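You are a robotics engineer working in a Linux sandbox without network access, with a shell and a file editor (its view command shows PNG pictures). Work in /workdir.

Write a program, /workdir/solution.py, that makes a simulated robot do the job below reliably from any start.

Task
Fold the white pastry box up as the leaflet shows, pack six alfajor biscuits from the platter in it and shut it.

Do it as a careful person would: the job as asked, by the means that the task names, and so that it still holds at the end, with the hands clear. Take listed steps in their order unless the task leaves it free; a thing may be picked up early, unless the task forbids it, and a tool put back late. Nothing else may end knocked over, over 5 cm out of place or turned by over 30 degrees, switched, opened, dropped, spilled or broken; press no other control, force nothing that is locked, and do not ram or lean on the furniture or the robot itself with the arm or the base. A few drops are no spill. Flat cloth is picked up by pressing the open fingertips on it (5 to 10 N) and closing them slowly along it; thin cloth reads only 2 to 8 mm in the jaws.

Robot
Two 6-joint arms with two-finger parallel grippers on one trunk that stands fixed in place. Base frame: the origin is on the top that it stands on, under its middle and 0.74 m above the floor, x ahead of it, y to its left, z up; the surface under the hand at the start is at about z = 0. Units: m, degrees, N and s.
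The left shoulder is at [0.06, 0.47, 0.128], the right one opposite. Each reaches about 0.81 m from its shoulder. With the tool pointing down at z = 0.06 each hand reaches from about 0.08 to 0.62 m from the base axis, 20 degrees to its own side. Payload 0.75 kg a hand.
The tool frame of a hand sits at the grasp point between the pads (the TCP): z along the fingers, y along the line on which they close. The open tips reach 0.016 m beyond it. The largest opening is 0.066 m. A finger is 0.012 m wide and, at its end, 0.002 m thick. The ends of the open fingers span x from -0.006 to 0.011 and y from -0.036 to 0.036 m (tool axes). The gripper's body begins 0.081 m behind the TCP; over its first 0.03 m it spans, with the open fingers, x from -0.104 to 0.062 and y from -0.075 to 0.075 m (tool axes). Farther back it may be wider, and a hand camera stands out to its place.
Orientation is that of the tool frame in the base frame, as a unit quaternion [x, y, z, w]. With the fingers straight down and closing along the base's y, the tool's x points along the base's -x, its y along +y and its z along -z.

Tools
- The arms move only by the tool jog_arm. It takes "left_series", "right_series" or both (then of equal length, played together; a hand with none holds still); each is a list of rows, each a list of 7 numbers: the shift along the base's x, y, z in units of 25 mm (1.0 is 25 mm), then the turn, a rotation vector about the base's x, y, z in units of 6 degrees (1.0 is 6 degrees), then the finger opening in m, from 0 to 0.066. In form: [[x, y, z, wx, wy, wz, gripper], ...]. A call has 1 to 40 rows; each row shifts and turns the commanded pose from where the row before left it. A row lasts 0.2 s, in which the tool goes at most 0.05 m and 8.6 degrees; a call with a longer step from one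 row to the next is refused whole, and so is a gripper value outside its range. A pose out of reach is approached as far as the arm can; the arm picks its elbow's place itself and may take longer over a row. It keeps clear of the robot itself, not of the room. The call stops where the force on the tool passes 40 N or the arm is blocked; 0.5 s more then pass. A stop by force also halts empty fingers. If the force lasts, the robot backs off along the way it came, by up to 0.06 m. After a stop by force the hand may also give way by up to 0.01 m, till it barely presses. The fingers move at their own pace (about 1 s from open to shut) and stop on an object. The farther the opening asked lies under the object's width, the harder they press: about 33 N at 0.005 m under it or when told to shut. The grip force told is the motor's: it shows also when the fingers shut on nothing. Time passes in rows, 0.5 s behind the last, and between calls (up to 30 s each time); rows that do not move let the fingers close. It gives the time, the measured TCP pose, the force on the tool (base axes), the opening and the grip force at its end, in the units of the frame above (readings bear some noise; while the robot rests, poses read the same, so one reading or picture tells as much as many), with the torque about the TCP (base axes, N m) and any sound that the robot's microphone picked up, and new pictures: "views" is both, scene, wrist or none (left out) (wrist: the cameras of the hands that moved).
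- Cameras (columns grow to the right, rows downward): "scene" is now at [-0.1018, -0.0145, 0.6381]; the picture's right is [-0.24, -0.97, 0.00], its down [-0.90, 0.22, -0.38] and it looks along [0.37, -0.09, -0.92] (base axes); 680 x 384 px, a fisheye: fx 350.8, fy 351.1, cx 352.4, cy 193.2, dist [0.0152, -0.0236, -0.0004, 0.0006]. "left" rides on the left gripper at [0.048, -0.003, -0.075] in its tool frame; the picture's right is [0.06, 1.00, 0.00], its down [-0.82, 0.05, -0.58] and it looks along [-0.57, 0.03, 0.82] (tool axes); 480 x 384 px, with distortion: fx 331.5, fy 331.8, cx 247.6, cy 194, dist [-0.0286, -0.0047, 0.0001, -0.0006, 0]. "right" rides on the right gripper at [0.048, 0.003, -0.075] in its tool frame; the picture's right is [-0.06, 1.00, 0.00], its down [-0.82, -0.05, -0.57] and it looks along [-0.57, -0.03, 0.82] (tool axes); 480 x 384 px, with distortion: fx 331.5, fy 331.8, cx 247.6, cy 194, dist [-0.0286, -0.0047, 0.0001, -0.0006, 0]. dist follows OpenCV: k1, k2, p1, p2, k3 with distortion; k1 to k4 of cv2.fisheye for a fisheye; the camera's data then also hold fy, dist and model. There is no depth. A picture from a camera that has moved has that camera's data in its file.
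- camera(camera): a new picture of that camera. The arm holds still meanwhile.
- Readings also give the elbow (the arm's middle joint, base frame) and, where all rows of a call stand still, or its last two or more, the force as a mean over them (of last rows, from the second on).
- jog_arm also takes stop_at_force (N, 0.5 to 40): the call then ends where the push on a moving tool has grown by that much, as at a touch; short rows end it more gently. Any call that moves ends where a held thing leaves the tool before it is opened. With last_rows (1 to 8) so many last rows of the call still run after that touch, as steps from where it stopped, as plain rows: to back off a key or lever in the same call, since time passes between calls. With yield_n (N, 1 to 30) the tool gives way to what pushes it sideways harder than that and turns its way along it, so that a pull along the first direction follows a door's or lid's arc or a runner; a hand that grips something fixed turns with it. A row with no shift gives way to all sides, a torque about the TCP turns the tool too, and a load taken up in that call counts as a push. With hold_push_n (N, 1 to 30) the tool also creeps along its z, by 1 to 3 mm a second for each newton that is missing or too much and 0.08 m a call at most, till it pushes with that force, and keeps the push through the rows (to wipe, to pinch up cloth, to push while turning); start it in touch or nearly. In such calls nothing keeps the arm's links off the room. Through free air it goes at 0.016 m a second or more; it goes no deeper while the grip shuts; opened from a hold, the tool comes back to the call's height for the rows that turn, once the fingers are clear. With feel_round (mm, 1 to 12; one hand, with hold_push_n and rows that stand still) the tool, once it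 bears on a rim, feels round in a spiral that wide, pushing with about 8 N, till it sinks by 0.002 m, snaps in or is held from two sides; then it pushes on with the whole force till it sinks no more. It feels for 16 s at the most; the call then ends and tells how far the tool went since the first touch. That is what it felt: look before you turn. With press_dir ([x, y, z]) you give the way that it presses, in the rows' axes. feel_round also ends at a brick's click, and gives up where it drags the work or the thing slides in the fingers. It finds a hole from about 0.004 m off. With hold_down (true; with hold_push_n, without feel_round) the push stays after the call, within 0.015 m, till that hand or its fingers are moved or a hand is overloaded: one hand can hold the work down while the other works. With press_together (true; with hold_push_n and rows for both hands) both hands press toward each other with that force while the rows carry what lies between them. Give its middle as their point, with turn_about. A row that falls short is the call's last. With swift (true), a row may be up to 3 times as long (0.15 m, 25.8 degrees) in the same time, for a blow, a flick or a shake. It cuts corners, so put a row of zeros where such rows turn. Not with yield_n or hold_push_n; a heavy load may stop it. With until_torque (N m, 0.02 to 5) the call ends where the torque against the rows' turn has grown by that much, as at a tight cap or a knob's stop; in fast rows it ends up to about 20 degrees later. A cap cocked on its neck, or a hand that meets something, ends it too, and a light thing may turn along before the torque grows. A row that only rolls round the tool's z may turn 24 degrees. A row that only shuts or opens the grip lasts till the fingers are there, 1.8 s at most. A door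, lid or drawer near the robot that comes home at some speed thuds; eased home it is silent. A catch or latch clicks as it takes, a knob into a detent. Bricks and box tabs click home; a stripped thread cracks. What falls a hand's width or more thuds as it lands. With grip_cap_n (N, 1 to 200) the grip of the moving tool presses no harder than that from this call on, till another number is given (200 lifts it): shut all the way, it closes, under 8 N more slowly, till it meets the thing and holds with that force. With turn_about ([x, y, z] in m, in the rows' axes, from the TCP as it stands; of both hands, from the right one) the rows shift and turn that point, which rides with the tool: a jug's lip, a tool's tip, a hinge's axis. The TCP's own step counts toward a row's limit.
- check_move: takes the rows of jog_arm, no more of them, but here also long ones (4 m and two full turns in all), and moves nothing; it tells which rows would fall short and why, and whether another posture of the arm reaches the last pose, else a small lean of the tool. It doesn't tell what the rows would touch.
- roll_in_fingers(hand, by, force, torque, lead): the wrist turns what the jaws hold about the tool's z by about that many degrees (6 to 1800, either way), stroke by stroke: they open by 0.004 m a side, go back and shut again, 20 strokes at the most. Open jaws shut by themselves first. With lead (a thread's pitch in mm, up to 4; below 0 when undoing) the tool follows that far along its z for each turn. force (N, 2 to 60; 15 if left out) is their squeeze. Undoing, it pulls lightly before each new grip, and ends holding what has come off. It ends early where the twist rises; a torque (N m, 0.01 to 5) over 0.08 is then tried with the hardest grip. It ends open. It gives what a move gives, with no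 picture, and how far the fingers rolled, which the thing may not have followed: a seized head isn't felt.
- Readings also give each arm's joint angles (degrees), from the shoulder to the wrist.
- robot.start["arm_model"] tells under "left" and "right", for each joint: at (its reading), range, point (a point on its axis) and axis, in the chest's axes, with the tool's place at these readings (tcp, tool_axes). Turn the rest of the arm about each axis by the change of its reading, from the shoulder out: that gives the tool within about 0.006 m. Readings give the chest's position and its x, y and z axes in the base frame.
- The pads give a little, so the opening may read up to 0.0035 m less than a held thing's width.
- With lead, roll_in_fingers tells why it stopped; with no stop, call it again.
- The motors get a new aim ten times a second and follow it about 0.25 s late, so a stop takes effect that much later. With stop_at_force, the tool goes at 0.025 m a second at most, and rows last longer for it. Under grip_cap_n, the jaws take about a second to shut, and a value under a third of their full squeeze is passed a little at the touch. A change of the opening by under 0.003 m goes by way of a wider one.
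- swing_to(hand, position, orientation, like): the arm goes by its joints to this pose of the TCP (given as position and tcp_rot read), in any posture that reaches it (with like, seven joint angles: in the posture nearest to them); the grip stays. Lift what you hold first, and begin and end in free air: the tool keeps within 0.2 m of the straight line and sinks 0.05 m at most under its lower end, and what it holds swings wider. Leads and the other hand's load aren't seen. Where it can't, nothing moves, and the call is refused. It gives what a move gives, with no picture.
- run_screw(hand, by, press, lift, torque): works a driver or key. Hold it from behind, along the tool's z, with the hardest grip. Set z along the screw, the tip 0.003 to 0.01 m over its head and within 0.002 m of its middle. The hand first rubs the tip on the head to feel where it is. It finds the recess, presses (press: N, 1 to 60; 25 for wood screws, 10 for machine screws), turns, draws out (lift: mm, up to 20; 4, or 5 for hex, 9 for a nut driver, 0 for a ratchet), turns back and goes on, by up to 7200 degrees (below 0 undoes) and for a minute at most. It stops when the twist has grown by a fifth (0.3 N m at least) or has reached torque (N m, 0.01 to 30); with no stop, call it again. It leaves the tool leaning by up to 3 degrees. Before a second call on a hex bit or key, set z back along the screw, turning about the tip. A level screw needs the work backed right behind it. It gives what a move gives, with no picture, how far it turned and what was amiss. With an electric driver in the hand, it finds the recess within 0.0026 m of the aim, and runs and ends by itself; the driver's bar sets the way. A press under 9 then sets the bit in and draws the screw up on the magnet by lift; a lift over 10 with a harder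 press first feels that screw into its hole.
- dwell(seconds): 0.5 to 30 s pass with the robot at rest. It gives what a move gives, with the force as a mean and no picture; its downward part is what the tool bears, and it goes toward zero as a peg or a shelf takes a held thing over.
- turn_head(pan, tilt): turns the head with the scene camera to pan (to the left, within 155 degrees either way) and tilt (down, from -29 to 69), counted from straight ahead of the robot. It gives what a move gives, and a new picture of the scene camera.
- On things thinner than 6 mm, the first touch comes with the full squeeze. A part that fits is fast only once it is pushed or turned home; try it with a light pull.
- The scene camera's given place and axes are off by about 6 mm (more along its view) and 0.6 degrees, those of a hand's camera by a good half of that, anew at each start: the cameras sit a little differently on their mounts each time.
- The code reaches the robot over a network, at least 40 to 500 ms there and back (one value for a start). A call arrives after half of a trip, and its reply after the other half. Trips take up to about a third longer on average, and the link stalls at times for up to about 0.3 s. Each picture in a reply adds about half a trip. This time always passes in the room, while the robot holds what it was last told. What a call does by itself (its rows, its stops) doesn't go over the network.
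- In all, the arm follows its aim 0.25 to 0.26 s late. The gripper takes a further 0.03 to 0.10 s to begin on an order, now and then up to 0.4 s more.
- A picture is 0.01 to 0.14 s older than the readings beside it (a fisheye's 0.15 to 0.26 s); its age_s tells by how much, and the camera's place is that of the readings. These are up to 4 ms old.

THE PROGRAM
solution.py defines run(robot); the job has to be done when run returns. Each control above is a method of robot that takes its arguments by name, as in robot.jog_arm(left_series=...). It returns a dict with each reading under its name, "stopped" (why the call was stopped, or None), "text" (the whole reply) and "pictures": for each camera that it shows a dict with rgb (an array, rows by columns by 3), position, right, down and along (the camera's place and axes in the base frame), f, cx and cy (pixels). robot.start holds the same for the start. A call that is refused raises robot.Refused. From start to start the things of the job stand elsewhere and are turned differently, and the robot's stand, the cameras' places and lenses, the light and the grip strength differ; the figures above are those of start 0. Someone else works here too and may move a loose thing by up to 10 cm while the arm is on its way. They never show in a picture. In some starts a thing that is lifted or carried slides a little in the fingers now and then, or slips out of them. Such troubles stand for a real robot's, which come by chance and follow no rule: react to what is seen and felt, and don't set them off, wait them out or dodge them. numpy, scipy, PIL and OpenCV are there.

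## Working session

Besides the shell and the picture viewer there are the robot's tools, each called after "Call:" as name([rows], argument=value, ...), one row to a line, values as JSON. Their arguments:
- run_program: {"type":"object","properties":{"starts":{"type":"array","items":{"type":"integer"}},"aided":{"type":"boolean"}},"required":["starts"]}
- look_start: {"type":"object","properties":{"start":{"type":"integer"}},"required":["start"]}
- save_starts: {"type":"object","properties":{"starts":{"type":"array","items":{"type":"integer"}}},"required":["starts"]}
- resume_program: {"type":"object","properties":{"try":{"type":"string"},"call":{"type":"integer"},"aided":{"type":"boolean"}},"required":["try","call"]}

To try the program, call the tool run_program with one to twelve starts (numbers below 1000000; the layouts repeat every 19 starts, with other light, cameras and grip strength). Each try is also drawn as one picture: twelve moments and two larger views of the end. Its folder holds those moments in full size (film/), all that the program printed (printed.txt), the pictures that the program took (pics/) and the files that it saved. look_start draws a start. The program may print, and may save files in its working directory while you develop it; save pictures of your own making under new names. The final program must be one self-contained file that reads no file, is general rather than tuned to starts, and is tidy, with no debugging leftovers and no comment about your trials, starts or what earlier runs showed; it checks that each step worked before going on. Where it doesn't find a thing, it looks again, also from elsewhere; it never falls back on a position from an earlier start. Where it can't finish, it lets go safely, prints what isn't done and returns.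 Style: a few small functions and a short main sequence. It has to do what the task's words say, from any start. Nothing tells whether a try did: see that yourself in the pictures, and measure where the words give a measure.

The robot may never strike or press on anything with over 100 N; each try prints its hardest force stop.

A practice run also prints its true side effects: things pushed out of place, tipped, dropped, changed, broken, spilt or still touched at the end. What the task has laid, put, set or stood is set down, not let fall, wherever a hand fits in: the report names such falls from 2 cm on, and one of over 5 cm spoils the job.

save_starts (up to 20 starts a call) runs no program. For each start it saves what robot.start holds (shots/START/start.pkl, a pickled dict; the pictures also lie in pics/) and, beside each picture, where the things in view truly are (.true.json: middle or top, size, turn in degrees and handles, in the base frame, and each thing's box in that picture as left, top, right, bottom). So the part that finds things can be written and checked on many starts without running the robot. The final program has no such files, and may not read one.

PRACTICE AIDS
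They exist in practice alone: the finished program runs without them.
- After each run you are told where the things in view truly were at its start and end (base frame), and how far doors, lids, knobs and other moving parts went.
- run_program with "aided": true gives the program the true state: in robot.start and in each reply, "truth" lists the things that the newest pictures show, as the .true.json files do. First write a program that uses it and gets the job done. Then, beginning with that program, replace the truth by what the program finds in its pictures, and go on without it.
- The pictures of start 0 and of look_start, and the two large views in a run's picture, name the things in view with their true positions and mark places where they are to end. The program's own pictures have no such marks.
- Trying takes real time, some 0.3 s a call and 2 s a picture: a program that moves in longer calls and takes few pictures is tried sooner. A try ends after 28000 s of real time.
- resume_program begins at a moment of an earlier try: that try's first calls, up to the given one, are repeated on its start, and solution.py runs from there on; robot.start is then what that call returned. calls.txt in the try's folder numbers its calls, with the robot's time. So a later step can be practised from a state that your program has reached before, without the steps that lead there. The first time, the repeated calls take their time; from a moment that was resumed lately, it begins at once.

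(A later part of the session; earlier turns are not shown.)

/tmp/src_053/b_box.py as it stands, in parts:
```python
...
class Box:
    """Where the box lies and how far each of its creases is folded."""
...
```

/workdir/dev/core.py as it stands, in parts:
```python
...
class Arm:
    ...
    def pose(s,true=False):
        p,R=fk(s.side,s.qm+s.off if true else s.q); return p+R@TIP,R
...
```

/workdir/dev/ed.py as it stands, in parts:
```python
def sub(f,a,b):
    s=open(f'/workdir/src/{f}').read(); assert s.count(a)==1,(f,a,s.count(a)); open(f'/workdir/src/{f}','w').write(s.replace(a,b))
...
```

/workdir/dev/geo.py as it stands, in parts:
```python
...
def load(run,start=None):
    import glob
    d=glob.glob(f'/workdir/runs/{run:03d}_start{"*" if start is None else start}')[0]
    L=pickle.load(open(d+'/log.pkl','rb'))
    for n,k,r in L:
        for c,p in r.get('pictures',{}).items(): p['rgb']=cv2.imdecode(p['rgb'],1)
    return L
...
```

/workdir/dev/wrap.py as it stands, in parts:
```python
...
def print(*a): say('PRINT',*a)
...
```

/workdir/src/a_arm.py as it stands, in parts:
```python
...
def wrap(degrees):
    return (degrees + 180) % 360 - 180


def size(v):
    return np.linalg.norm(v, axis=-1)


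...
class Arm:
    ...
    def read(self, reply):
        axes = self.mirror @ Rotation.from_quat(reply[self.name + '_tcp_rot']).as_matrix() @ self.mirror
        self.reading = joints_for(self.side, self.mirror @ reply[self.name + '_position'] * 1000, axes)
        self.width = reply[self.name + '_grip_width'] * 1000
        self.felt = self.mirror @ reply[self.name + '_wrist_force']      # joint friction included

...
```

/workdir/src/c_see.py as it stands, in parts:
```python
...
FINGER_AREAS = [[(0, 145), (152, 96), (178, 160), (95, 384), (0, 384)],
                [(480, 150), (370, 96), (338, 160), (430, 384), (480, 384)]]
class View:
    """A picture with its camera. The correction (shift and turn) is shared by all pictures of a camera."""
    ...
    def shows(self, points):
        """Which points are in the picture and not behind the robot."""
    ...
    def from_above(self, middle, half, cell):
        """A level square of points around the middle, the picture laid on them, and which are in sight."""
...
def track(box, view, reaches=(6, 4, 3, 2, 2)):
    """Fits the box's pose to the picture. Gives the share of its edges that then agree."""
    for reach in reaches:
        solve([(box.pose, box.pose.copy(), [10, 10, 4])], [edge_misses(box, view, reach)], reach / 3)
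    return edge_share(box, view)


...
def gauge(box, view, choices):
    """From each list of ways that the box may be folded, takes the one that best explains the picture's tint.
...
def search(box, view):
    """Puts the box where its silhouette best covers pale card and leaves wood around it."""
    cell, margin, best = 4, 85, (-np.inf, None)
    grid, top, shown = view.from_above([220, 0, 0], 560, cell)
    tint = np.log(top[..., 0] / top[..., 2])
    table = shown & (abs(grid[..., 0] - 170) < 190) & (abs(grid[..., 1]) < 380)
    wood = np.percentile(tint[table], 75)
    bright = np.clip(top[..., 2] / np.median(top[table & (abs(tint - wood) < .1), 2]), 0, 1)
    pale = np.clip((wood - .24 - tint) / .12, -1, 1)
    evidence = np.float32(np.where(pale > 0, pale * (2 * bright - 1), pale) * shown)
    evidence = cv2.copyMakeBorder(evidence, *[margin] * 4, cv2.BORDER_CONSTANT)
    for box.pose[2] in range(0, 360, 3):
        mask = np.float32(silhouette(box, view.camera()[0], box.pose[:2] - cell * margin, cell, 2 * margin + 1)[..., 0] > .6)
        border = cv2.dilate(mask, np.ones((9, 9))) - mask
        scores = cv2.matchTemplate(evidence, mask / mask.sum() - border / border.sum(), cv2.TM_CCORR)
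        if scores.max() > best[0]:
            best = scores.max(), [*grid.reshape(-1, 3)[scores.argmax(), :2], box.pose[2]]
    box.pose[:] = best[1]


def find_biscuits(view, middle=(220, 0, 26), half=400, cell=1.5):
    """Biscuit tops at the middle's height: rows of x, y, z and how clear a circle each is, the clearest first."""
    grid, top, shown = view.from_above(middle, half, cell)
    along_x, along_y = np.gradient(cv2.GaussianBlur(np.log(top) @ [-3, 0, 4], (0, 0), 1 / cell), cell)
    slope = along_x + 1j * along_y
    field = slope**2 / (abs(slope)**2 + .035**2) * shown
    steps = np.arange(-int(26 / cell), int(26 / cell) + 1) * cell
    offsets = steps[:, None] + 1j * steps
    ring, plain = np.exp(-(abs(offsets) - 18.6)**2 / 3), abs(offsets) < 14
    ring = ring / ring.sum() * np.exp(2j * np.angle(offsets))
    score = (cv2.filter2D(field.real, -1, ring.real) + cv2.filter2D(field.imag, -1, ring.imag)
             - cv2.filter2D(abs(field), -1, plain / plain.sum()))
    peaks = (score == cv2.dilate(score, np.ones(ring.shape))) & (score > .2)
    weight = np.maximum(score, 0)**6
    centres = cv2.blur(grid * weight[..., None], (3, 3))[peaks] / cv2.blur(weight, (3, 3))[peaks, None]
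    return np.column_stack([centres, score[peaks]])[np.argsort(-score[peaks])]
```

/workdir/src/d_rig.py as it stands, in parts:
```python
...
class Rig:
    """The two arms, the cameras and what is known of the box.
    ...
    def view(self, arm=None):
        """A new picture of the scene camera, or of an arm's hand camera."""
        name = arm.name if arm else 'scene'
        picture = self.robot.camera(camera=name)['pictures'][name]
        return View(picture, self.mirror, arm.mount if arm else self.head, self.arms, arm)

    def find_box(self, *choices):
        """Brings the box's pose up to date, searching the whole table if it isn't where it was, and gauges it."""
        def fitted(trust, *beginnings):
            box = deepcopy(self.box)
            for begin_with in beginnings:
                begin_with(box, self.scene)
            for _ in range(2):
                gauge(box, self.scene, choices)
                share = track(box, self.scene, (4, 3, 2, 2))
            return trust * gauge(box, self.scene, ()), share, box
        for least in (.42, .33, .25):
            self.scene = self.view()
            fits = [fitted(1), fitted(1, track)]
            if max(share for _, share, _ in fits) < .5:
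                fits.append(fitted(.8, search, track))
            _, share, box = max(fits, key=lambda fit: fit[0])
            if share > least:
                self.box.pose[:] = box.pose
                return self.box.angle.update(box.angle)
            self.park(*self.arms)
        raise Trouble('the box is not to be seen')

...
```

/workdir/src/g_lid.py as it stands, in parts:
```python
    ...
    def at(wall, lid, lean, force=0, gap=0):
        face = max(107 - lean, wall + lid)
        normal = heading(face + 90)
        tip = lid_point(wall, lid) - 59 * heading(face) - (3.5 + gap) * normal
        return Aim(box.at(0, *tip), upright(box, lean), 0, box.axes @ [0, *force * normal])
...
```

```bash
cd /workdir; cat > dev/t2.py <<'E'
exec(open('/workdir/dev/lib.py').read())
import json,os
def fb(view, middle, half, cell, mixes, soft=.035):
    grid, top, shown = view.from_above(middle, half, cell)
    along_x, along_y = np.gradient(cv2.GaussianBlur(np.log(top), (0, 0), 1 / cell), cell, axis=(0,1))
    slope = (along_x + 1j * along_y) @ np.transpose(mixes)
    field = (slope**2).sum(-1) / ((abs(slope)**2).sum(-1) + soft**2) * shown
    steps = np.arange(-int(26 / cell), int(26 / cell) + 1) * cell
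    offsets = steps[:, None] + 1j * steps
    ring, plain = np.exp(-(abs(offsets) - 18.6)**2 / 3), abs(offsets) < 14
    ring = ring / ring.sum() * np.exp(2j * np.angle(offsets))
    score = (cv2.filter2D(field.real, -1, ring.real) + cv2.filter2D(field.imag, -1, ring.imag) - cv2.filter2D(abs(field), -1, plain / plain.sum()))
    peaks = (score == cv2.dilate(score, np.ones(ring.shape))) & (score > .1)
    return np.column_stack([grid[peaks], score[peaks]])
C=[]
for b in pickle.load(open('/workdir/dev/B.pkl','rb')):
    p=dict(b['pic']); p['rgb']=cv2.imdecode(p['rgb'],1); v=View(p,np.diag([1.,b['note']['flip'],1]),np.zeros(6),[]); v.screens=b['screens']; v.eye,v.axes=b['eye'],b['axes']
    box=Box(b['note']['pose']); box.angle.update(b['note']['angle']); T=b['T']
    if not len(T): continue
    if b['hand']:
        cv2.fillPoly(v.open, np.int32(FINGER_AREAS), 0)
        if b['tip'][2]<52: t=T[size(T[:,:2]-b['tip'][:2]).argmin()]; C.append(('near',b,v,(*t[:2],t[2]+9),45,.75,t[None],T))
        else: C.append(('in',b,v,box.at(0,0,21),90,1,T[size(T-box.at(0,0,12))<80],T))
    elif len(T[T[:,2]>15]): C.append(('scene',b,v,(220,0,26),400,1.5,T[T[:,2]>15],T))
for d in glob.glob('/workdir/shots/*'):
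    s=pickle.load(open(d+'/start.pkl','rb')); rig=Rig(None,s); v=View(s['pictures']['scene'],I,np.zeros(6),rig.arms)
    T=np.array([x['centre'] for x in json.load(open(d+'/pics/000_scene.true.json'))['things'] if x['name'].startswith('alf')]).reshape(-1,3)*1000
    if len(T): C.append(('shot',dict(s=d[15:],i=0,run=0),v,(220,0,26),400,1.5,T[np.all([v.shows(T+[x,y,9]) for x in(-22,22) for y in(-22,22)],0)],T))
for name,mixes,soft in eval(sys.argv[1]):
    R={}
    for kind,b,v,mid,half,cell,want,T in C:
        S=fb(v,mid,half,cell,mixes,soft); r=R.setdefault(kind,[[],[]])
        for t in want: r[0].append((max([*S[size(S[:,:2]-t[:2])<(16 if kind in('scene','shot') else 8),3],0]),b['s'],b['i']))
        f=S[size(S[:,None,:2]-T[:,:2]).min(1)>18]
        if kind!='shot': r[1].append((max([*f[:,3],0]),b['s'],b['i']))
    print(name)
    for k,(t,f) in R.items(): print('  ',k,len(t),'true',[f'{a:.2f}@{s}' for a,s,i in sorted(t)[:5]],'p10 %.2f'%np.percentile([a[0] for a in t],10),'false',[f'{a:.2f}@{s}' for a,s,i in sorted(f)[::-1][:4]])
E
OMP_NUM_THREADS=1 python3 dev/t2.py "[('old',[[-3,0,4]],.035),('two',[[-3,0,3],[0,1.5,0]],.035),('two1',[[-3,0,3],[0,1,0]],.035),('mix',[[-3,0,4],[0,1,0]],.035),('mix45',[[-3,0,4],[0,1.3,0]],.045)]"
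```

```text
old
   scene 470 true ['0.00@12', '0.00@12', '0.00@12', '0.00@12', '0.00@12'] p10 0.79 false ['0.90@13', '0.90@13', '0.87@18', '0.47@17']
   near 87 true ['0.00@4', '0.00@16', '0.00@16', '0.00@16', '0.23@4'] p10 0.55 false ['0.25@12', '0.22@0', '0.22@4', '0.21@17']
   in 131 true ['0.63@6', '0.63@0', '0.65@12', '0.66@5', '0.66@14'] p10 0.78 false ['0.28@4', '0.23@4', '0.23@13', '0.23@13']
   shot 219 true ['0.00@1008', '0.00@1008', '0.00@16', '0.00@16', '0.00@16'] p10 0.81 false []
two
   scene 470 true ['0.00@12', '0.00@12', '0.00@12', '0.00@13', '0.00@13'] p10 0.82 false ['0.89@13', '0.89@13', '0.87@18', '0.44@17']
   near 87 true ['0.00@16', '0.00@16', '0.00@16', '0.00@16', '0.23@4'] p10 0.64 false ['0.25@12', '0.23@4', '0.22@7', '0.21@0']
   in 131 true ['0.67@6', '0.67@0', '0.69@5', '0.70@8', '0.70@14'] p10 0.82 false ['0.28@4', '0.25@13', '0.24@13', '0.23@13']
   shot 219 true ['0.00@1008', '0.00@1008', '0.00@16', '0.00@16', '0.00@16'] p10 0.83 false []
two1
   scene 470 true ['0.00@12', '0.00@12', '0.00@12', '0.00@12', '0.00@12'] p10 0.76 false ['0.87@13', '0.87@13', '0.85@18', '0.44@17']
   near 87 true ['0.00@16', '0.00@16', '0.00@16', '0.00@16', '0.27@4'] p10 0.63 false ['0.23@12', '0.23@4', '0.22@7', '0.22@12']
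   in 131 true ['0.65@0', '0.67@6', '0.67@12', '0.67@5', '0.68@8'] p10 0.79 false ['0.29@4', '0.25@5', '0.24@7', '0.24@4']
   shot 219 true ['0.00@1008', '0.00@1008', '0.00@1017', '0.00@16', '0.00@16'] p10 0.81 false []
mix
   scene 470 true ['0.00@12', '0.00@12', '0.00@12', '0.00@13', '0.00@13'] p10 0.82 false ['0.91@13', '0.91@13', '0.88@18', '0.46@17']
   near 87 true ['0.00@4', '0.00@16', '0.00@16', '0.00@16', '0.00@16'] p10 0.59 false ['0.25@12', '0.23@4', '0.23@0', '0.22@17']
   in 131 true ['0.65@6', '0.66@0', '0.68@5', '0.69@14', '0.69@8'] p10 0.81 false ['0.28@4', '0.24@13', '0.23@13', '0.23@13']
   shot 219 true ['0.00@1008', '0.00@1008', '0.00@16', '0.00@16', '0.00@16'] p10 0.82 false []
mix45
   scene 470 true ['0.00@12', '0.00@12', '0.00@12', '0.00@13', '0.00@13'] p10 0.84 false ['0.91@13', '0.91@13', '0.89@18', '0.45@17']
   near 87 true ['0.00@4', '0.00@16', '0.00@16', '0.00@16', '0.23@4'] p10 0.59 false ['0.25@12', '0.23@4', '0.22@0', '0.21@17']
   in 131 true ['0.66@6', '0.66@0', '0.68@5', '0.68@8', '0.69@12'] p10 0.80 false ['0.29@4', '0.24@13', '0.24@13', '0.23@13']
   shot 219 true ['0.00@1008', '0.00@1008', '0.00@16', '0.00@16', '0.00@16'] p10 0.85 false []
```

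```bash
cd /workdir; python3 - <<'E'
s=open('dev/t2.py').read()
s=s.replace("    if not len(T): continue\n","    if not len(T) or b['i']<8: continue\n")
s=s.replace("b['s'],b['i']))\n        f=","f\"{b['s']}:{b['i']}({t[0]:.0f},{t[1]:.0f})\",0))\n        f=")
s=s.replace("sorted(t)[:5]]","[x for j,x in enumerate(sorted(t)) if x[1].split(':')[0] not in [y[1].split(':')[0] for y in sorted(t)[:j]]][:7]]")
open('dev/t2.py','w').write(s)
E
OMP_NUM_THREADS=1 python3 dev/t2.py "[('old',[[-3,0,4]],.035),('two',[[-3,0,3],[0,1.5,0]],.035),('two2',[[-3,0,3],[0,2,0]],.04)]"
```

```text
old
   scene 308 true ['0.46@13:330(235,132)', '0.56@18:106(223,138)', '0.80@0:128(247,217)', '0.81@1:288(264,237)', '0.82@6:134(264,229)', '0.83@17:111(356,183)', '0.83@15:133(217,273)'] p10 0.82 false ['0.44@17', '0.43@1', '0.42@16', '0.42@12']
   near 87 true ['0.00@16:390(264,101)', '0.00@4:453(172,210)', '0.33@7:289(250,197)', '0.54@12:342(141,234)', '0.54@17:279(268,125)', '0.61@13:294(161,117)', '0.61@10:269(242,121)'] p10 0.55 false ['0.25@12', '0.22@0', '0.22@4', '0.21@17']
   in 131 true ['0.63@6:369(234,-45)', '0.63@0:325(239,-47)', '0.65@12:361(233,-40)', '0.66@5:341(225,-67)', '0.66@14:316(239,-50)', '0.67@7:336(238,-46)', '0.67@8:331(234,-35)'] p10 0.78 false ['0.28@4', '0.23@4', '0.23@13', '0.23@13']
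   shot 219 true ['0.00@1008:0(189,228)', '0.00@16:0(264,101)', '0.42@1020:0(235,-133)', '0.47@18:0(223,-138)', '0.49@13:0(235,-132)', '0.64@17:0(356,183)', '0.73@1023:0(339,98)'] p10 0.81 false []
two
   scene 308 true ['0.66@13:116(235,132)', '0.80@18:288(223,138)', '0.82@1:130(264,237)', '0.82@0:128(247,217)', '0.82@17:111(356,183)', '0.83@15:133(217,273)', '0.83@5:284(235,68)'] p10 0.83 false ['0.42@17', '0.42@16', '0.40@15', '0.40@1']
   near 87 true ['0.00@16:390(264,101)', '0.23@4:430(217,150)', '0.34@7:289(250,197)', '0.54@17:279(268,125)', '0.63@13:294(161,117)', '0.63@12:328(298,177)', '0.65@5:276(226,99)'] p10 0.64 false ['0.25@12', '0.23@4', '0.22@7', '0.21@0']
   in 131 true ['0.67@6:369(234,-45)', '0.67@0:325(239,-47)', '0.69@5:341(225,-67)', '0.70@8:331(234,-35)', '0.70@14:316(239,-50)', '0.71@12:361(233,-40)', '0.71@7:336(238,-46)'] p10 0.82 false ['0.28@4', '0.25@13', '0.24@13', '0.23@13']
   shot 219 true ['0.00@1008:0(189,228)', '0.00@16:0(264,101)', '0.46@1020:0(235,-133)', '0.59@13:0(235,-132)', '0.71@18:0(223,-138)', '0.72@17:0(356,183)', '0.79@1024:0(356,183)'] p10 0.83 false []
two2
   scene 308 true ['0.71@13:107(235,132)', '0.83@1:130(264,237)', '0.83@18:288(223,138)', '0.84@0:234(256,143)', '0.84@17:111(356,183)', '0.84@15:133(217,273)', '0.84@5:284(235,68)'] p10 0.85 false ['0.40@16', '0.40@17', '0.39@1', '0.39@15']
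   near 87 true ['0.00@16:390(264,101)', '0.21@4:430(217,150)', '0.33@7:289(250,197)', '0.52@17:279(268,125)', '0.61@13:294(161,117)', '0.62@12:328(298,177)', '0.63@5:276(226,99)'] p10 0.63 false ['0.25@12', '0.23@7', '0.22@4', '0.22@0']
   in 131 true ['0.67@6:369(234,-45)', '0.68@0:325(239,-47)', '0.69@5:341(225,-67)', '0.70@8:331(234,-35)', '0.71@14:316(239,-50)', '0.71@7:336(238,-46)', '0.71@12:361(233,-40)'] p10 0.82 false ['0.28@4', '0.25@13', '0.24@13', '0.24@13']
   shot 219 true ['0.00@1008:0(189,228)', '0.00@16:0(264,101)', '0.46@1020:0(235,-133)', '0.58@13:0(235,-132)', '0.72@17:0(356,183)', '0.73@18:0(223,-138)', '0.80@1023:0(339,98)'] p10 0.84 false []
```

```bash
cd /workdir; cat > dev/t3.py <<'E'
exec(open('/workdir/dev/lib.py').read())
ims=[]
for b in pickle.load(open('/workdir/dev/B.pkl','rb')):
    if (b['s'],b['i']) in ((16,390),(4,430),(7,289),(17,279)) and b['hand']:
        print(b['run'],b['s'],b['i'],b['tip'],b['T'].round().tolist()); ims.append(cv2.resize(cv2.imdecode(b['pic']['rgb'],1),None,fx=.7,fy=.7))
cv2.imwrite('/workdir/view/a.png',np.hstack(ims)[...,::-1])
E
python3 dev/t3.py
```

```text
53 16 390 [270.31  95.9   45.92] [[339.0, 98.0, 17.0], [342.0, 172.0, 17.0], [189.0, 104.0, 17.0], [192.0, 178.0, 17.0], [267.0, 175.0, 17.0], [264.0, 101.0, 17.0]]
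53 4 430 [152.79 135.48  47.27] [[289.0, -38.0, 12.0], [246.0, 198.0, 17.0], [97.0, 221.0, 17.0], [86.0, 148.0, 17.0], [217.0, 150.0, 17.0], [172.0, 210.0, 17.0]]
56 17 279 [266.96 123.52  43.3 ] [[268.0, 125.0, 17.0], [356.0, 183.0, 17.0], [209.0, 212.0, 17.0], [342.0, 110.0, 17.0], [283.0, 198.0, 17.0], [195.0, 140.0, 17.0]]
56 7 289 [184.58 183.17  47.51] [[292.0, -40.0, 12.0], [250.0, 197.0, 17.0], [117.0, 263.0, 17.0], [267.0, 258.0, 17.0], [114.0, 189.0, 17.0], [192.0, 260.0, 17.0]]
```

View /workdir/view/a.png

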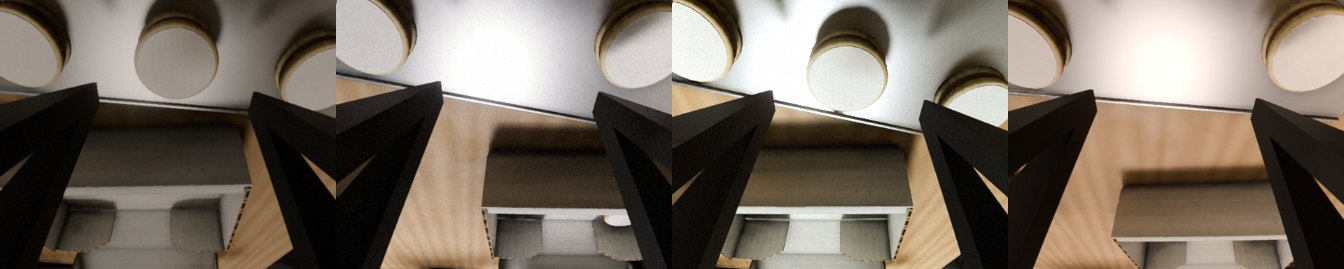

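```bash
cd /workdir; cat > dev/t4.py <<'E'
exec(open('/workdir/dev/lib.py').read())
import json
C=[]
for d in sorted(glob.glob('/workdir/shots/*')):
    s=pickle.load(open(d+'/start.pkl','rb')); rig=Rig(None,s); v=View(s['pictures']['scene'],I,np.zeros(6),rig.arms); C.append((d[15:],v))
for d in sorted(glob.glob('/workdir/runs/05[36]_start*')):
    run,s=int(d[14:17]),int(d.split('start')[1]); L=geo.load(run,s); rig=Rig(None,L[3][2] if 'left_position' in L[3][2] else L[2][2]); C.append((f'{s}r{run}',View(L[3][2]['pictures']['scene'],I,np.zeros(6),rig.arms)))
TR=[(.152,-.103,86),(.249,-.073,-173),(.185,-.05,99),(.153,-.173,161),(.165,-.12,79),(.212,-.137,97),(.26,-.06,117),(.213,-.088,65),(.231,-.151,-145),(.181,-.048,80),(.191,-.166,180),(.253,-.105,147),(.25,-.077,174),(.158,.119,-115),(.176,-.175,174),(.237,-.077,-177),(.237,-.117,83),(.284,-.103,66),(.145,.112,-91)]
if __name__=='__main__':
  out=[]; t=time.time()
  for n,v in C:
    T=np.array(TR[int(n.split('r')[0])%19])*[1000,1000,1]; b=Box([200,0,0]); search(b,v); e0=b.pose-T; sh=track(b,v); e=b.pose-T; e[2]=wrap(e[2])
    out.append(f'{n}:{sh:.2f}'+('' if size(e[:2])<16 and abs(e[2])<2 else f' BAD{e.round()}'))
  print(' '.join(out),(time.time()-t)/len(C))
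E
OMP_NUM_THREADS=1 python3 dev/t4.py
cat > dev/t5.py <<'E'
__name__='x'; exec(open('/workdir/dev/t4.py').read())
ims=[]
for n,view in C:
  if n in sys.argv[1:]:
    cell=4; grid, top, shown = view.from_above([220, 0, 0], 560, cell)
    tint = np.log(top[..., 0] / top[..., 2])
    table = shown & (abs(grid[..., 0] - 170) < 190) & (abs(grid[..., 1]) < 380)
    wood = np.percentile(tint[table], 75)
    bright = np.clip(top[..., 2] / np.median(top[table & (abs(tint - wood) < .1), 2]), 0, 1)
    pale = np.clip((wood - .24 - tint) / .12, -1, 1)
    ev = np.float32(np.where(pale > 0, pale * (2 * bright - 1), pale) * shown)
    ims.append(np.vstack([top.clip(0,255),np.dstack([ev*127+128]*3)])[::-1,::-1].astype(np.uint8))
cv2.imwrite('/workdir/view/a.png',np.hstack(ims)[...,::-1])
E
python3 dev/t5.py 2r56 2 1009 0r56
```

```text
0:0.93 1:0.89 10:0.84 1007:0.86 1008:0.45 1009:0.90 1010:0.89 1011:0.96 1012:0.81 1013:0.68 1014:0.86 1015:0.89 1016:0.64 1017:0.92 BAD[ 5. 20.  0.] 1018:0.78 1019:0.84 1020:0.42 1021:0.52 1022:0.87 1023:0.58 1024:0.74 1025:0.94 1026:0.59 11:0.52 12:0.83 13:0.94 14:0.54 15:0.76 16:0.95 BAD[-0. 18.  1.] 17:0.96 18:0.72 2:0.81 3:0.50 4:0.85 5:0.81 6:0.96 7:0.93 8:0.82 9:0.86 0r53:0.91 1r53:0.89 12r53:0.72 13r53:0.93 14r53:0.55 16r53:0.95 BAD[ 8. 16.  0.] 17r53:0.96 18r53:0.74 3r53:0.53 4r53:0.88 5r53:0.75 8r53:0.87 0r56:0.93 1r56:0.90 10r56:0.84 11r56:0.42 13r56:0.93 15r56:0.86 17r56:0.96 2r56:0.07 BAD[ 14. -13.  26.] 5r56:0.75 6r56:0.97 7r56:0.95 9r56:0.96 0.32059765240502736
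```

View /workdir/view/a.png

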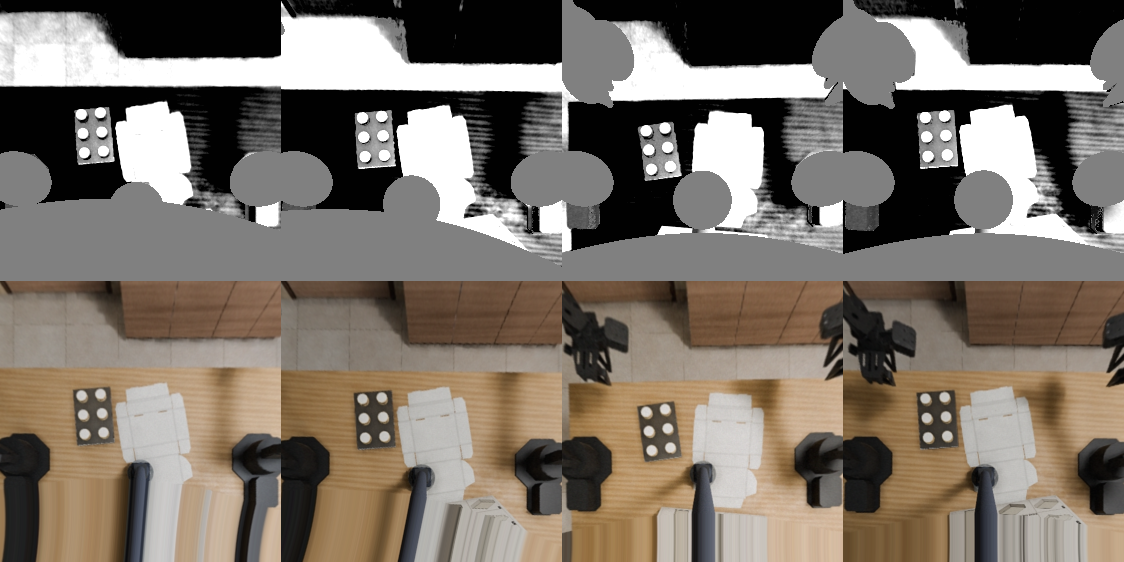

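```bash
cd /workdir; cp -r src /tmp/src_056; cat > /tmp/e.py <<'E'
exec(open('dev/ed.py').read())
f='src/c_see.py'
sub(f,'''    """Puts the box where its silhouette best covers pale card and leaves wood around it."""
    cell, margin, best = 4, 85, (-np.inf, None)
''','''    """Tries the places where the box's silhouette best covers pale card and leaves wood around it."""
    cell, margin, guesses, fits = 4, 85, [], []
''')
sub(f,'''        if scores.max() > best[0]:
            best = scores.max(), [*grid.reshape(-1, 3)[scores.argmax(), :2], box.pose[2]]
    box.pose[:] = best[1]
''','''        guesses.append([scores.max(), *grid.reshape(-1, 3)[scores.argmax(), :2], box.pose[2]])
    for _, *box.pose[:] in sorted(guesses)[-24:]:
        fits.append([track(box, view, (9, 6, 4, 3, 2, 2)) * gauge(box, view, ()), *box.pose])
    box.pose[:] = max(fits)[1:]
''')
sub(f,'''    along_x, along_y = np.gradient(cv2.GaussianBlur(np.log(top) @ [-3, 0, 4], (0, 0), 1 / cell), cell)
    slope = along_x + 1j * along_y
    field = slope**2 / (abs(slope)**2 + .035**2) * shown
''','''    tint_and_light = cv2.GaussianBlur(np.log(top) @ [[-3, 0], [0, 2], [3, 0]], (0, 0), 1 / cell)
    along_x, along_y = np.gradient(tint_and_light, cell, axis=(0, 1))
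    slope = along_x + 1j * along_y
    field = (slope**2).sum(-1) / (size(slope)**2 + .04**2) * shown
''')
sub('src/d_rig.py','fits.append(fitted(.8, search, track))','fits.append(fitted(.8, search))')
E
python3 /tmp/e.py; cat dev/ed.py; OMP_NUM_THREADS=1 python3 dev/t4.py; cat dev/g4.py
```

```text
def sub(f,a,b):
    s=open(f'/workdir/src/{f}').read(); assert s.count(a)==1,(f,a,s.count(a)); open(f'/workdir/src/{f}','w').write(s.replace(a,b))
def between(f,a,z,b):
    s=open(f'/workdir/src/{f}').read(); assert s.count(a)==1,(f,a,s.count(a)); i=s.index(a); j=s.index(z,i) if z else len(s); open(f'/workdir/src/{f}','w').write(s[:i]+b+s[j:])
0:0.93 1:0.89 10:0.84 1007:0.86 1008:0.45 1009:0.90 1010:0.89 1011:0.96 1012:0.81 1013:0.68 1014:0.86 1015:0.89 1016:0.64 1017:0.92 BAD[ 5. 20.  0.] 1018:0.78 1019:0.84 1020:0.42 1021:0.52 1022:0.87 1023:0.58 1024:0.74 1025:0.94 1026:0.59 11:0.52 12:0.83 13:0.94 14:0.54 15:0.76 16:0.95 BAD[-0. 18.  1.] 17:0.96 18:0.72 2:0.81 3:0.50 4:0.85 5:0.81 6:0.96 7:0.93 8:0.82 9:0.86 0r53:0.91 1r53:0.89 12r53:0.72 13r53:0.93 14r53:0.55 16r53:0.95 BAD[ 8. 16.  0.] 17r53:0.96 18r53:0.74 3r53:0.53 4r53:0.88 5r53:0.75 8r53:0.87 0r56:0.93 1r56:0.90 10r56:0.84 11r56:0.42 13r56:0.93 15r56:0.86 17r56:0.96 2r56:0.07 BAD[ 14. -13.  26.] 5r56:0.75 6r56:0.97 7r56:0.95 9r56:0.96 0.314158696976919
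"find_box on a dataset: python3 dev/g4.py RUN... (act filter in $ACT)"
exec(open('/workdir/dev/lib.py').read()); exec(open('/workdir/src/z_main.py').read())
import os
def choices_for(act):
    w=act.split() or ['']
    if w[0]=='fold_side': return [side_ways(w[1])]
    if w[0]=='fold_ear': return [sweep(w[1]+' side'),sweep(f'{w[1]} {w[2]} ear')]
    if w[0]=='square_sides': return [sweep('far side'),sweep('near side')]
    if w[0]=='fold_wing': return [sweep(w[1]+' wing')]
    if w[0]=='fold_flap': return [sweep('flap')]
    if w[0] in('fold_front','press_front'): return [FRONT_WAYS]
    if w[0]=='raise_back': return [RAISED_WAYS,sweep('flap')]
    if w[0] in('shut_lid','press_lid'): return [SHUT_WAYS]
    return []
class R: 
    arms=()
    def park(s): s.n+=1
t=time.time(); n=0
for d in dataset(*map(int,sys.argv[1:])):
    if not any(a in d['act'] for a in os.environ['ACT'].split()): continue
    ch=choices_for(d['act']); v,b=setup(d); r=R(); r.n=0; r.box=b; r.view=lambda:v; t0=time.time()
    try: Rig.find_box(r,*ch)
    except Trouble: pass
    print(d['s'],d['i'],d['act'],'looks',r.n,'sh %.2f'%edge_share(b,v),(b.pose-d['after']).round(),*[f"{k[:6]} {b.angle[k]:.0f}/{d['truth'].get(k,0):.0f}" for w in ch for k in w[0]],'%.1fs'%(time.time()-t0))Traceback (most recent call last):
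  File "/tmp/e.py", line 3, in <module>
    sub(f,'''    """Puts the box where its silhouette best covers pale card and leaves wood around it."""
    ~~~^^^^^^^^^^^^^^^^^^^^^^^^^^^^^^^^^^^^^^^^^^^^^^^^^^^^^^^^^^^^^^^^^^^^^^^^^^^^^^^^^^^^^^^^^^^^^^^^^^
        cell, margin, best = 4, 85, (-np.inf, None)
        ^^^^^^^^^^^^^^^^^^^^^^^^^^^^^^^^^^^^^^^^^^^
    ''','''    """Tries the places where the box's silhouette best covers pale card and leaves wood around it."""
    ^^^^^^^^^^^^^^^^^^^^^^^^^^^^^^^^^^^^^^^^^^^^^^^^^^^^^^^^^^^^^^^^^^^^^^^^^^^^^^^^^^^^^^^^^^^^^^^^^^^^^^^^^^^^^
        cell, margin, guesses, fits = 4, 85, [], []
        ^^^^^^^^^^^^^^^^^^^^^^^^^^^^^^^^^^^^^^^^^^^
    ''')
    ^^^^
  File "<string>", line 2, in sub
FileNotFoundError: [Errno 2] No such file or directory: '/workdir/src/src/c_see.py'
```

```bash
cd /workdir; sed -i "s#'src/#'#" /tmp/e.py; python3 /tmp/e.py; OMP_NUM_THREADS=1 python3 dev/t4.py
```

```text
0:0.92 1:0.87 10:0.85 1007:0.85 1008:0.45 1009:0.91 1010:0.89 1011:0.96 1012:0.81 1013:0.67 1014:0.86 1015:0.89 1016:0.62 1017:0.92 BAD[ 5. 20.  0.] 1018:0.74 1019:0.83 1020:0.40 1021:0.53 1022:0.87 1023:0.57 1024:0.75 1025:0.95 1026:0.59 11:0.54 12:0.83 13:0.94 14:0.54 15:0.76 16:0.95 BAD[-0. 18.  1.] 17:0.97 18:0.73 2:0.81 3:0.50 4:0.85 5:0.80 6:0.96 7:0.93 8:0.84 9:0.86 0r53:0.91 1r53:0.88 12r53:0.73 13r53:0.93 14r53:0.56 16r53:0.97 BAD[ 8. 16.  0.] 17r53:0.96 18r53:0.72 3r53:0.53 4r53:0.89 5r53:0.72 8r53:0.86 0r56:0.93 1r56:0.89 10r56:0.82 11r56:0.43 13r56:0.92 15r56:0.85 17r56:0.96 2r56:0.72 5r56:0.73 6r56:0.97 7r56:0.95 9r56:0.96 2.808465628396897
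```

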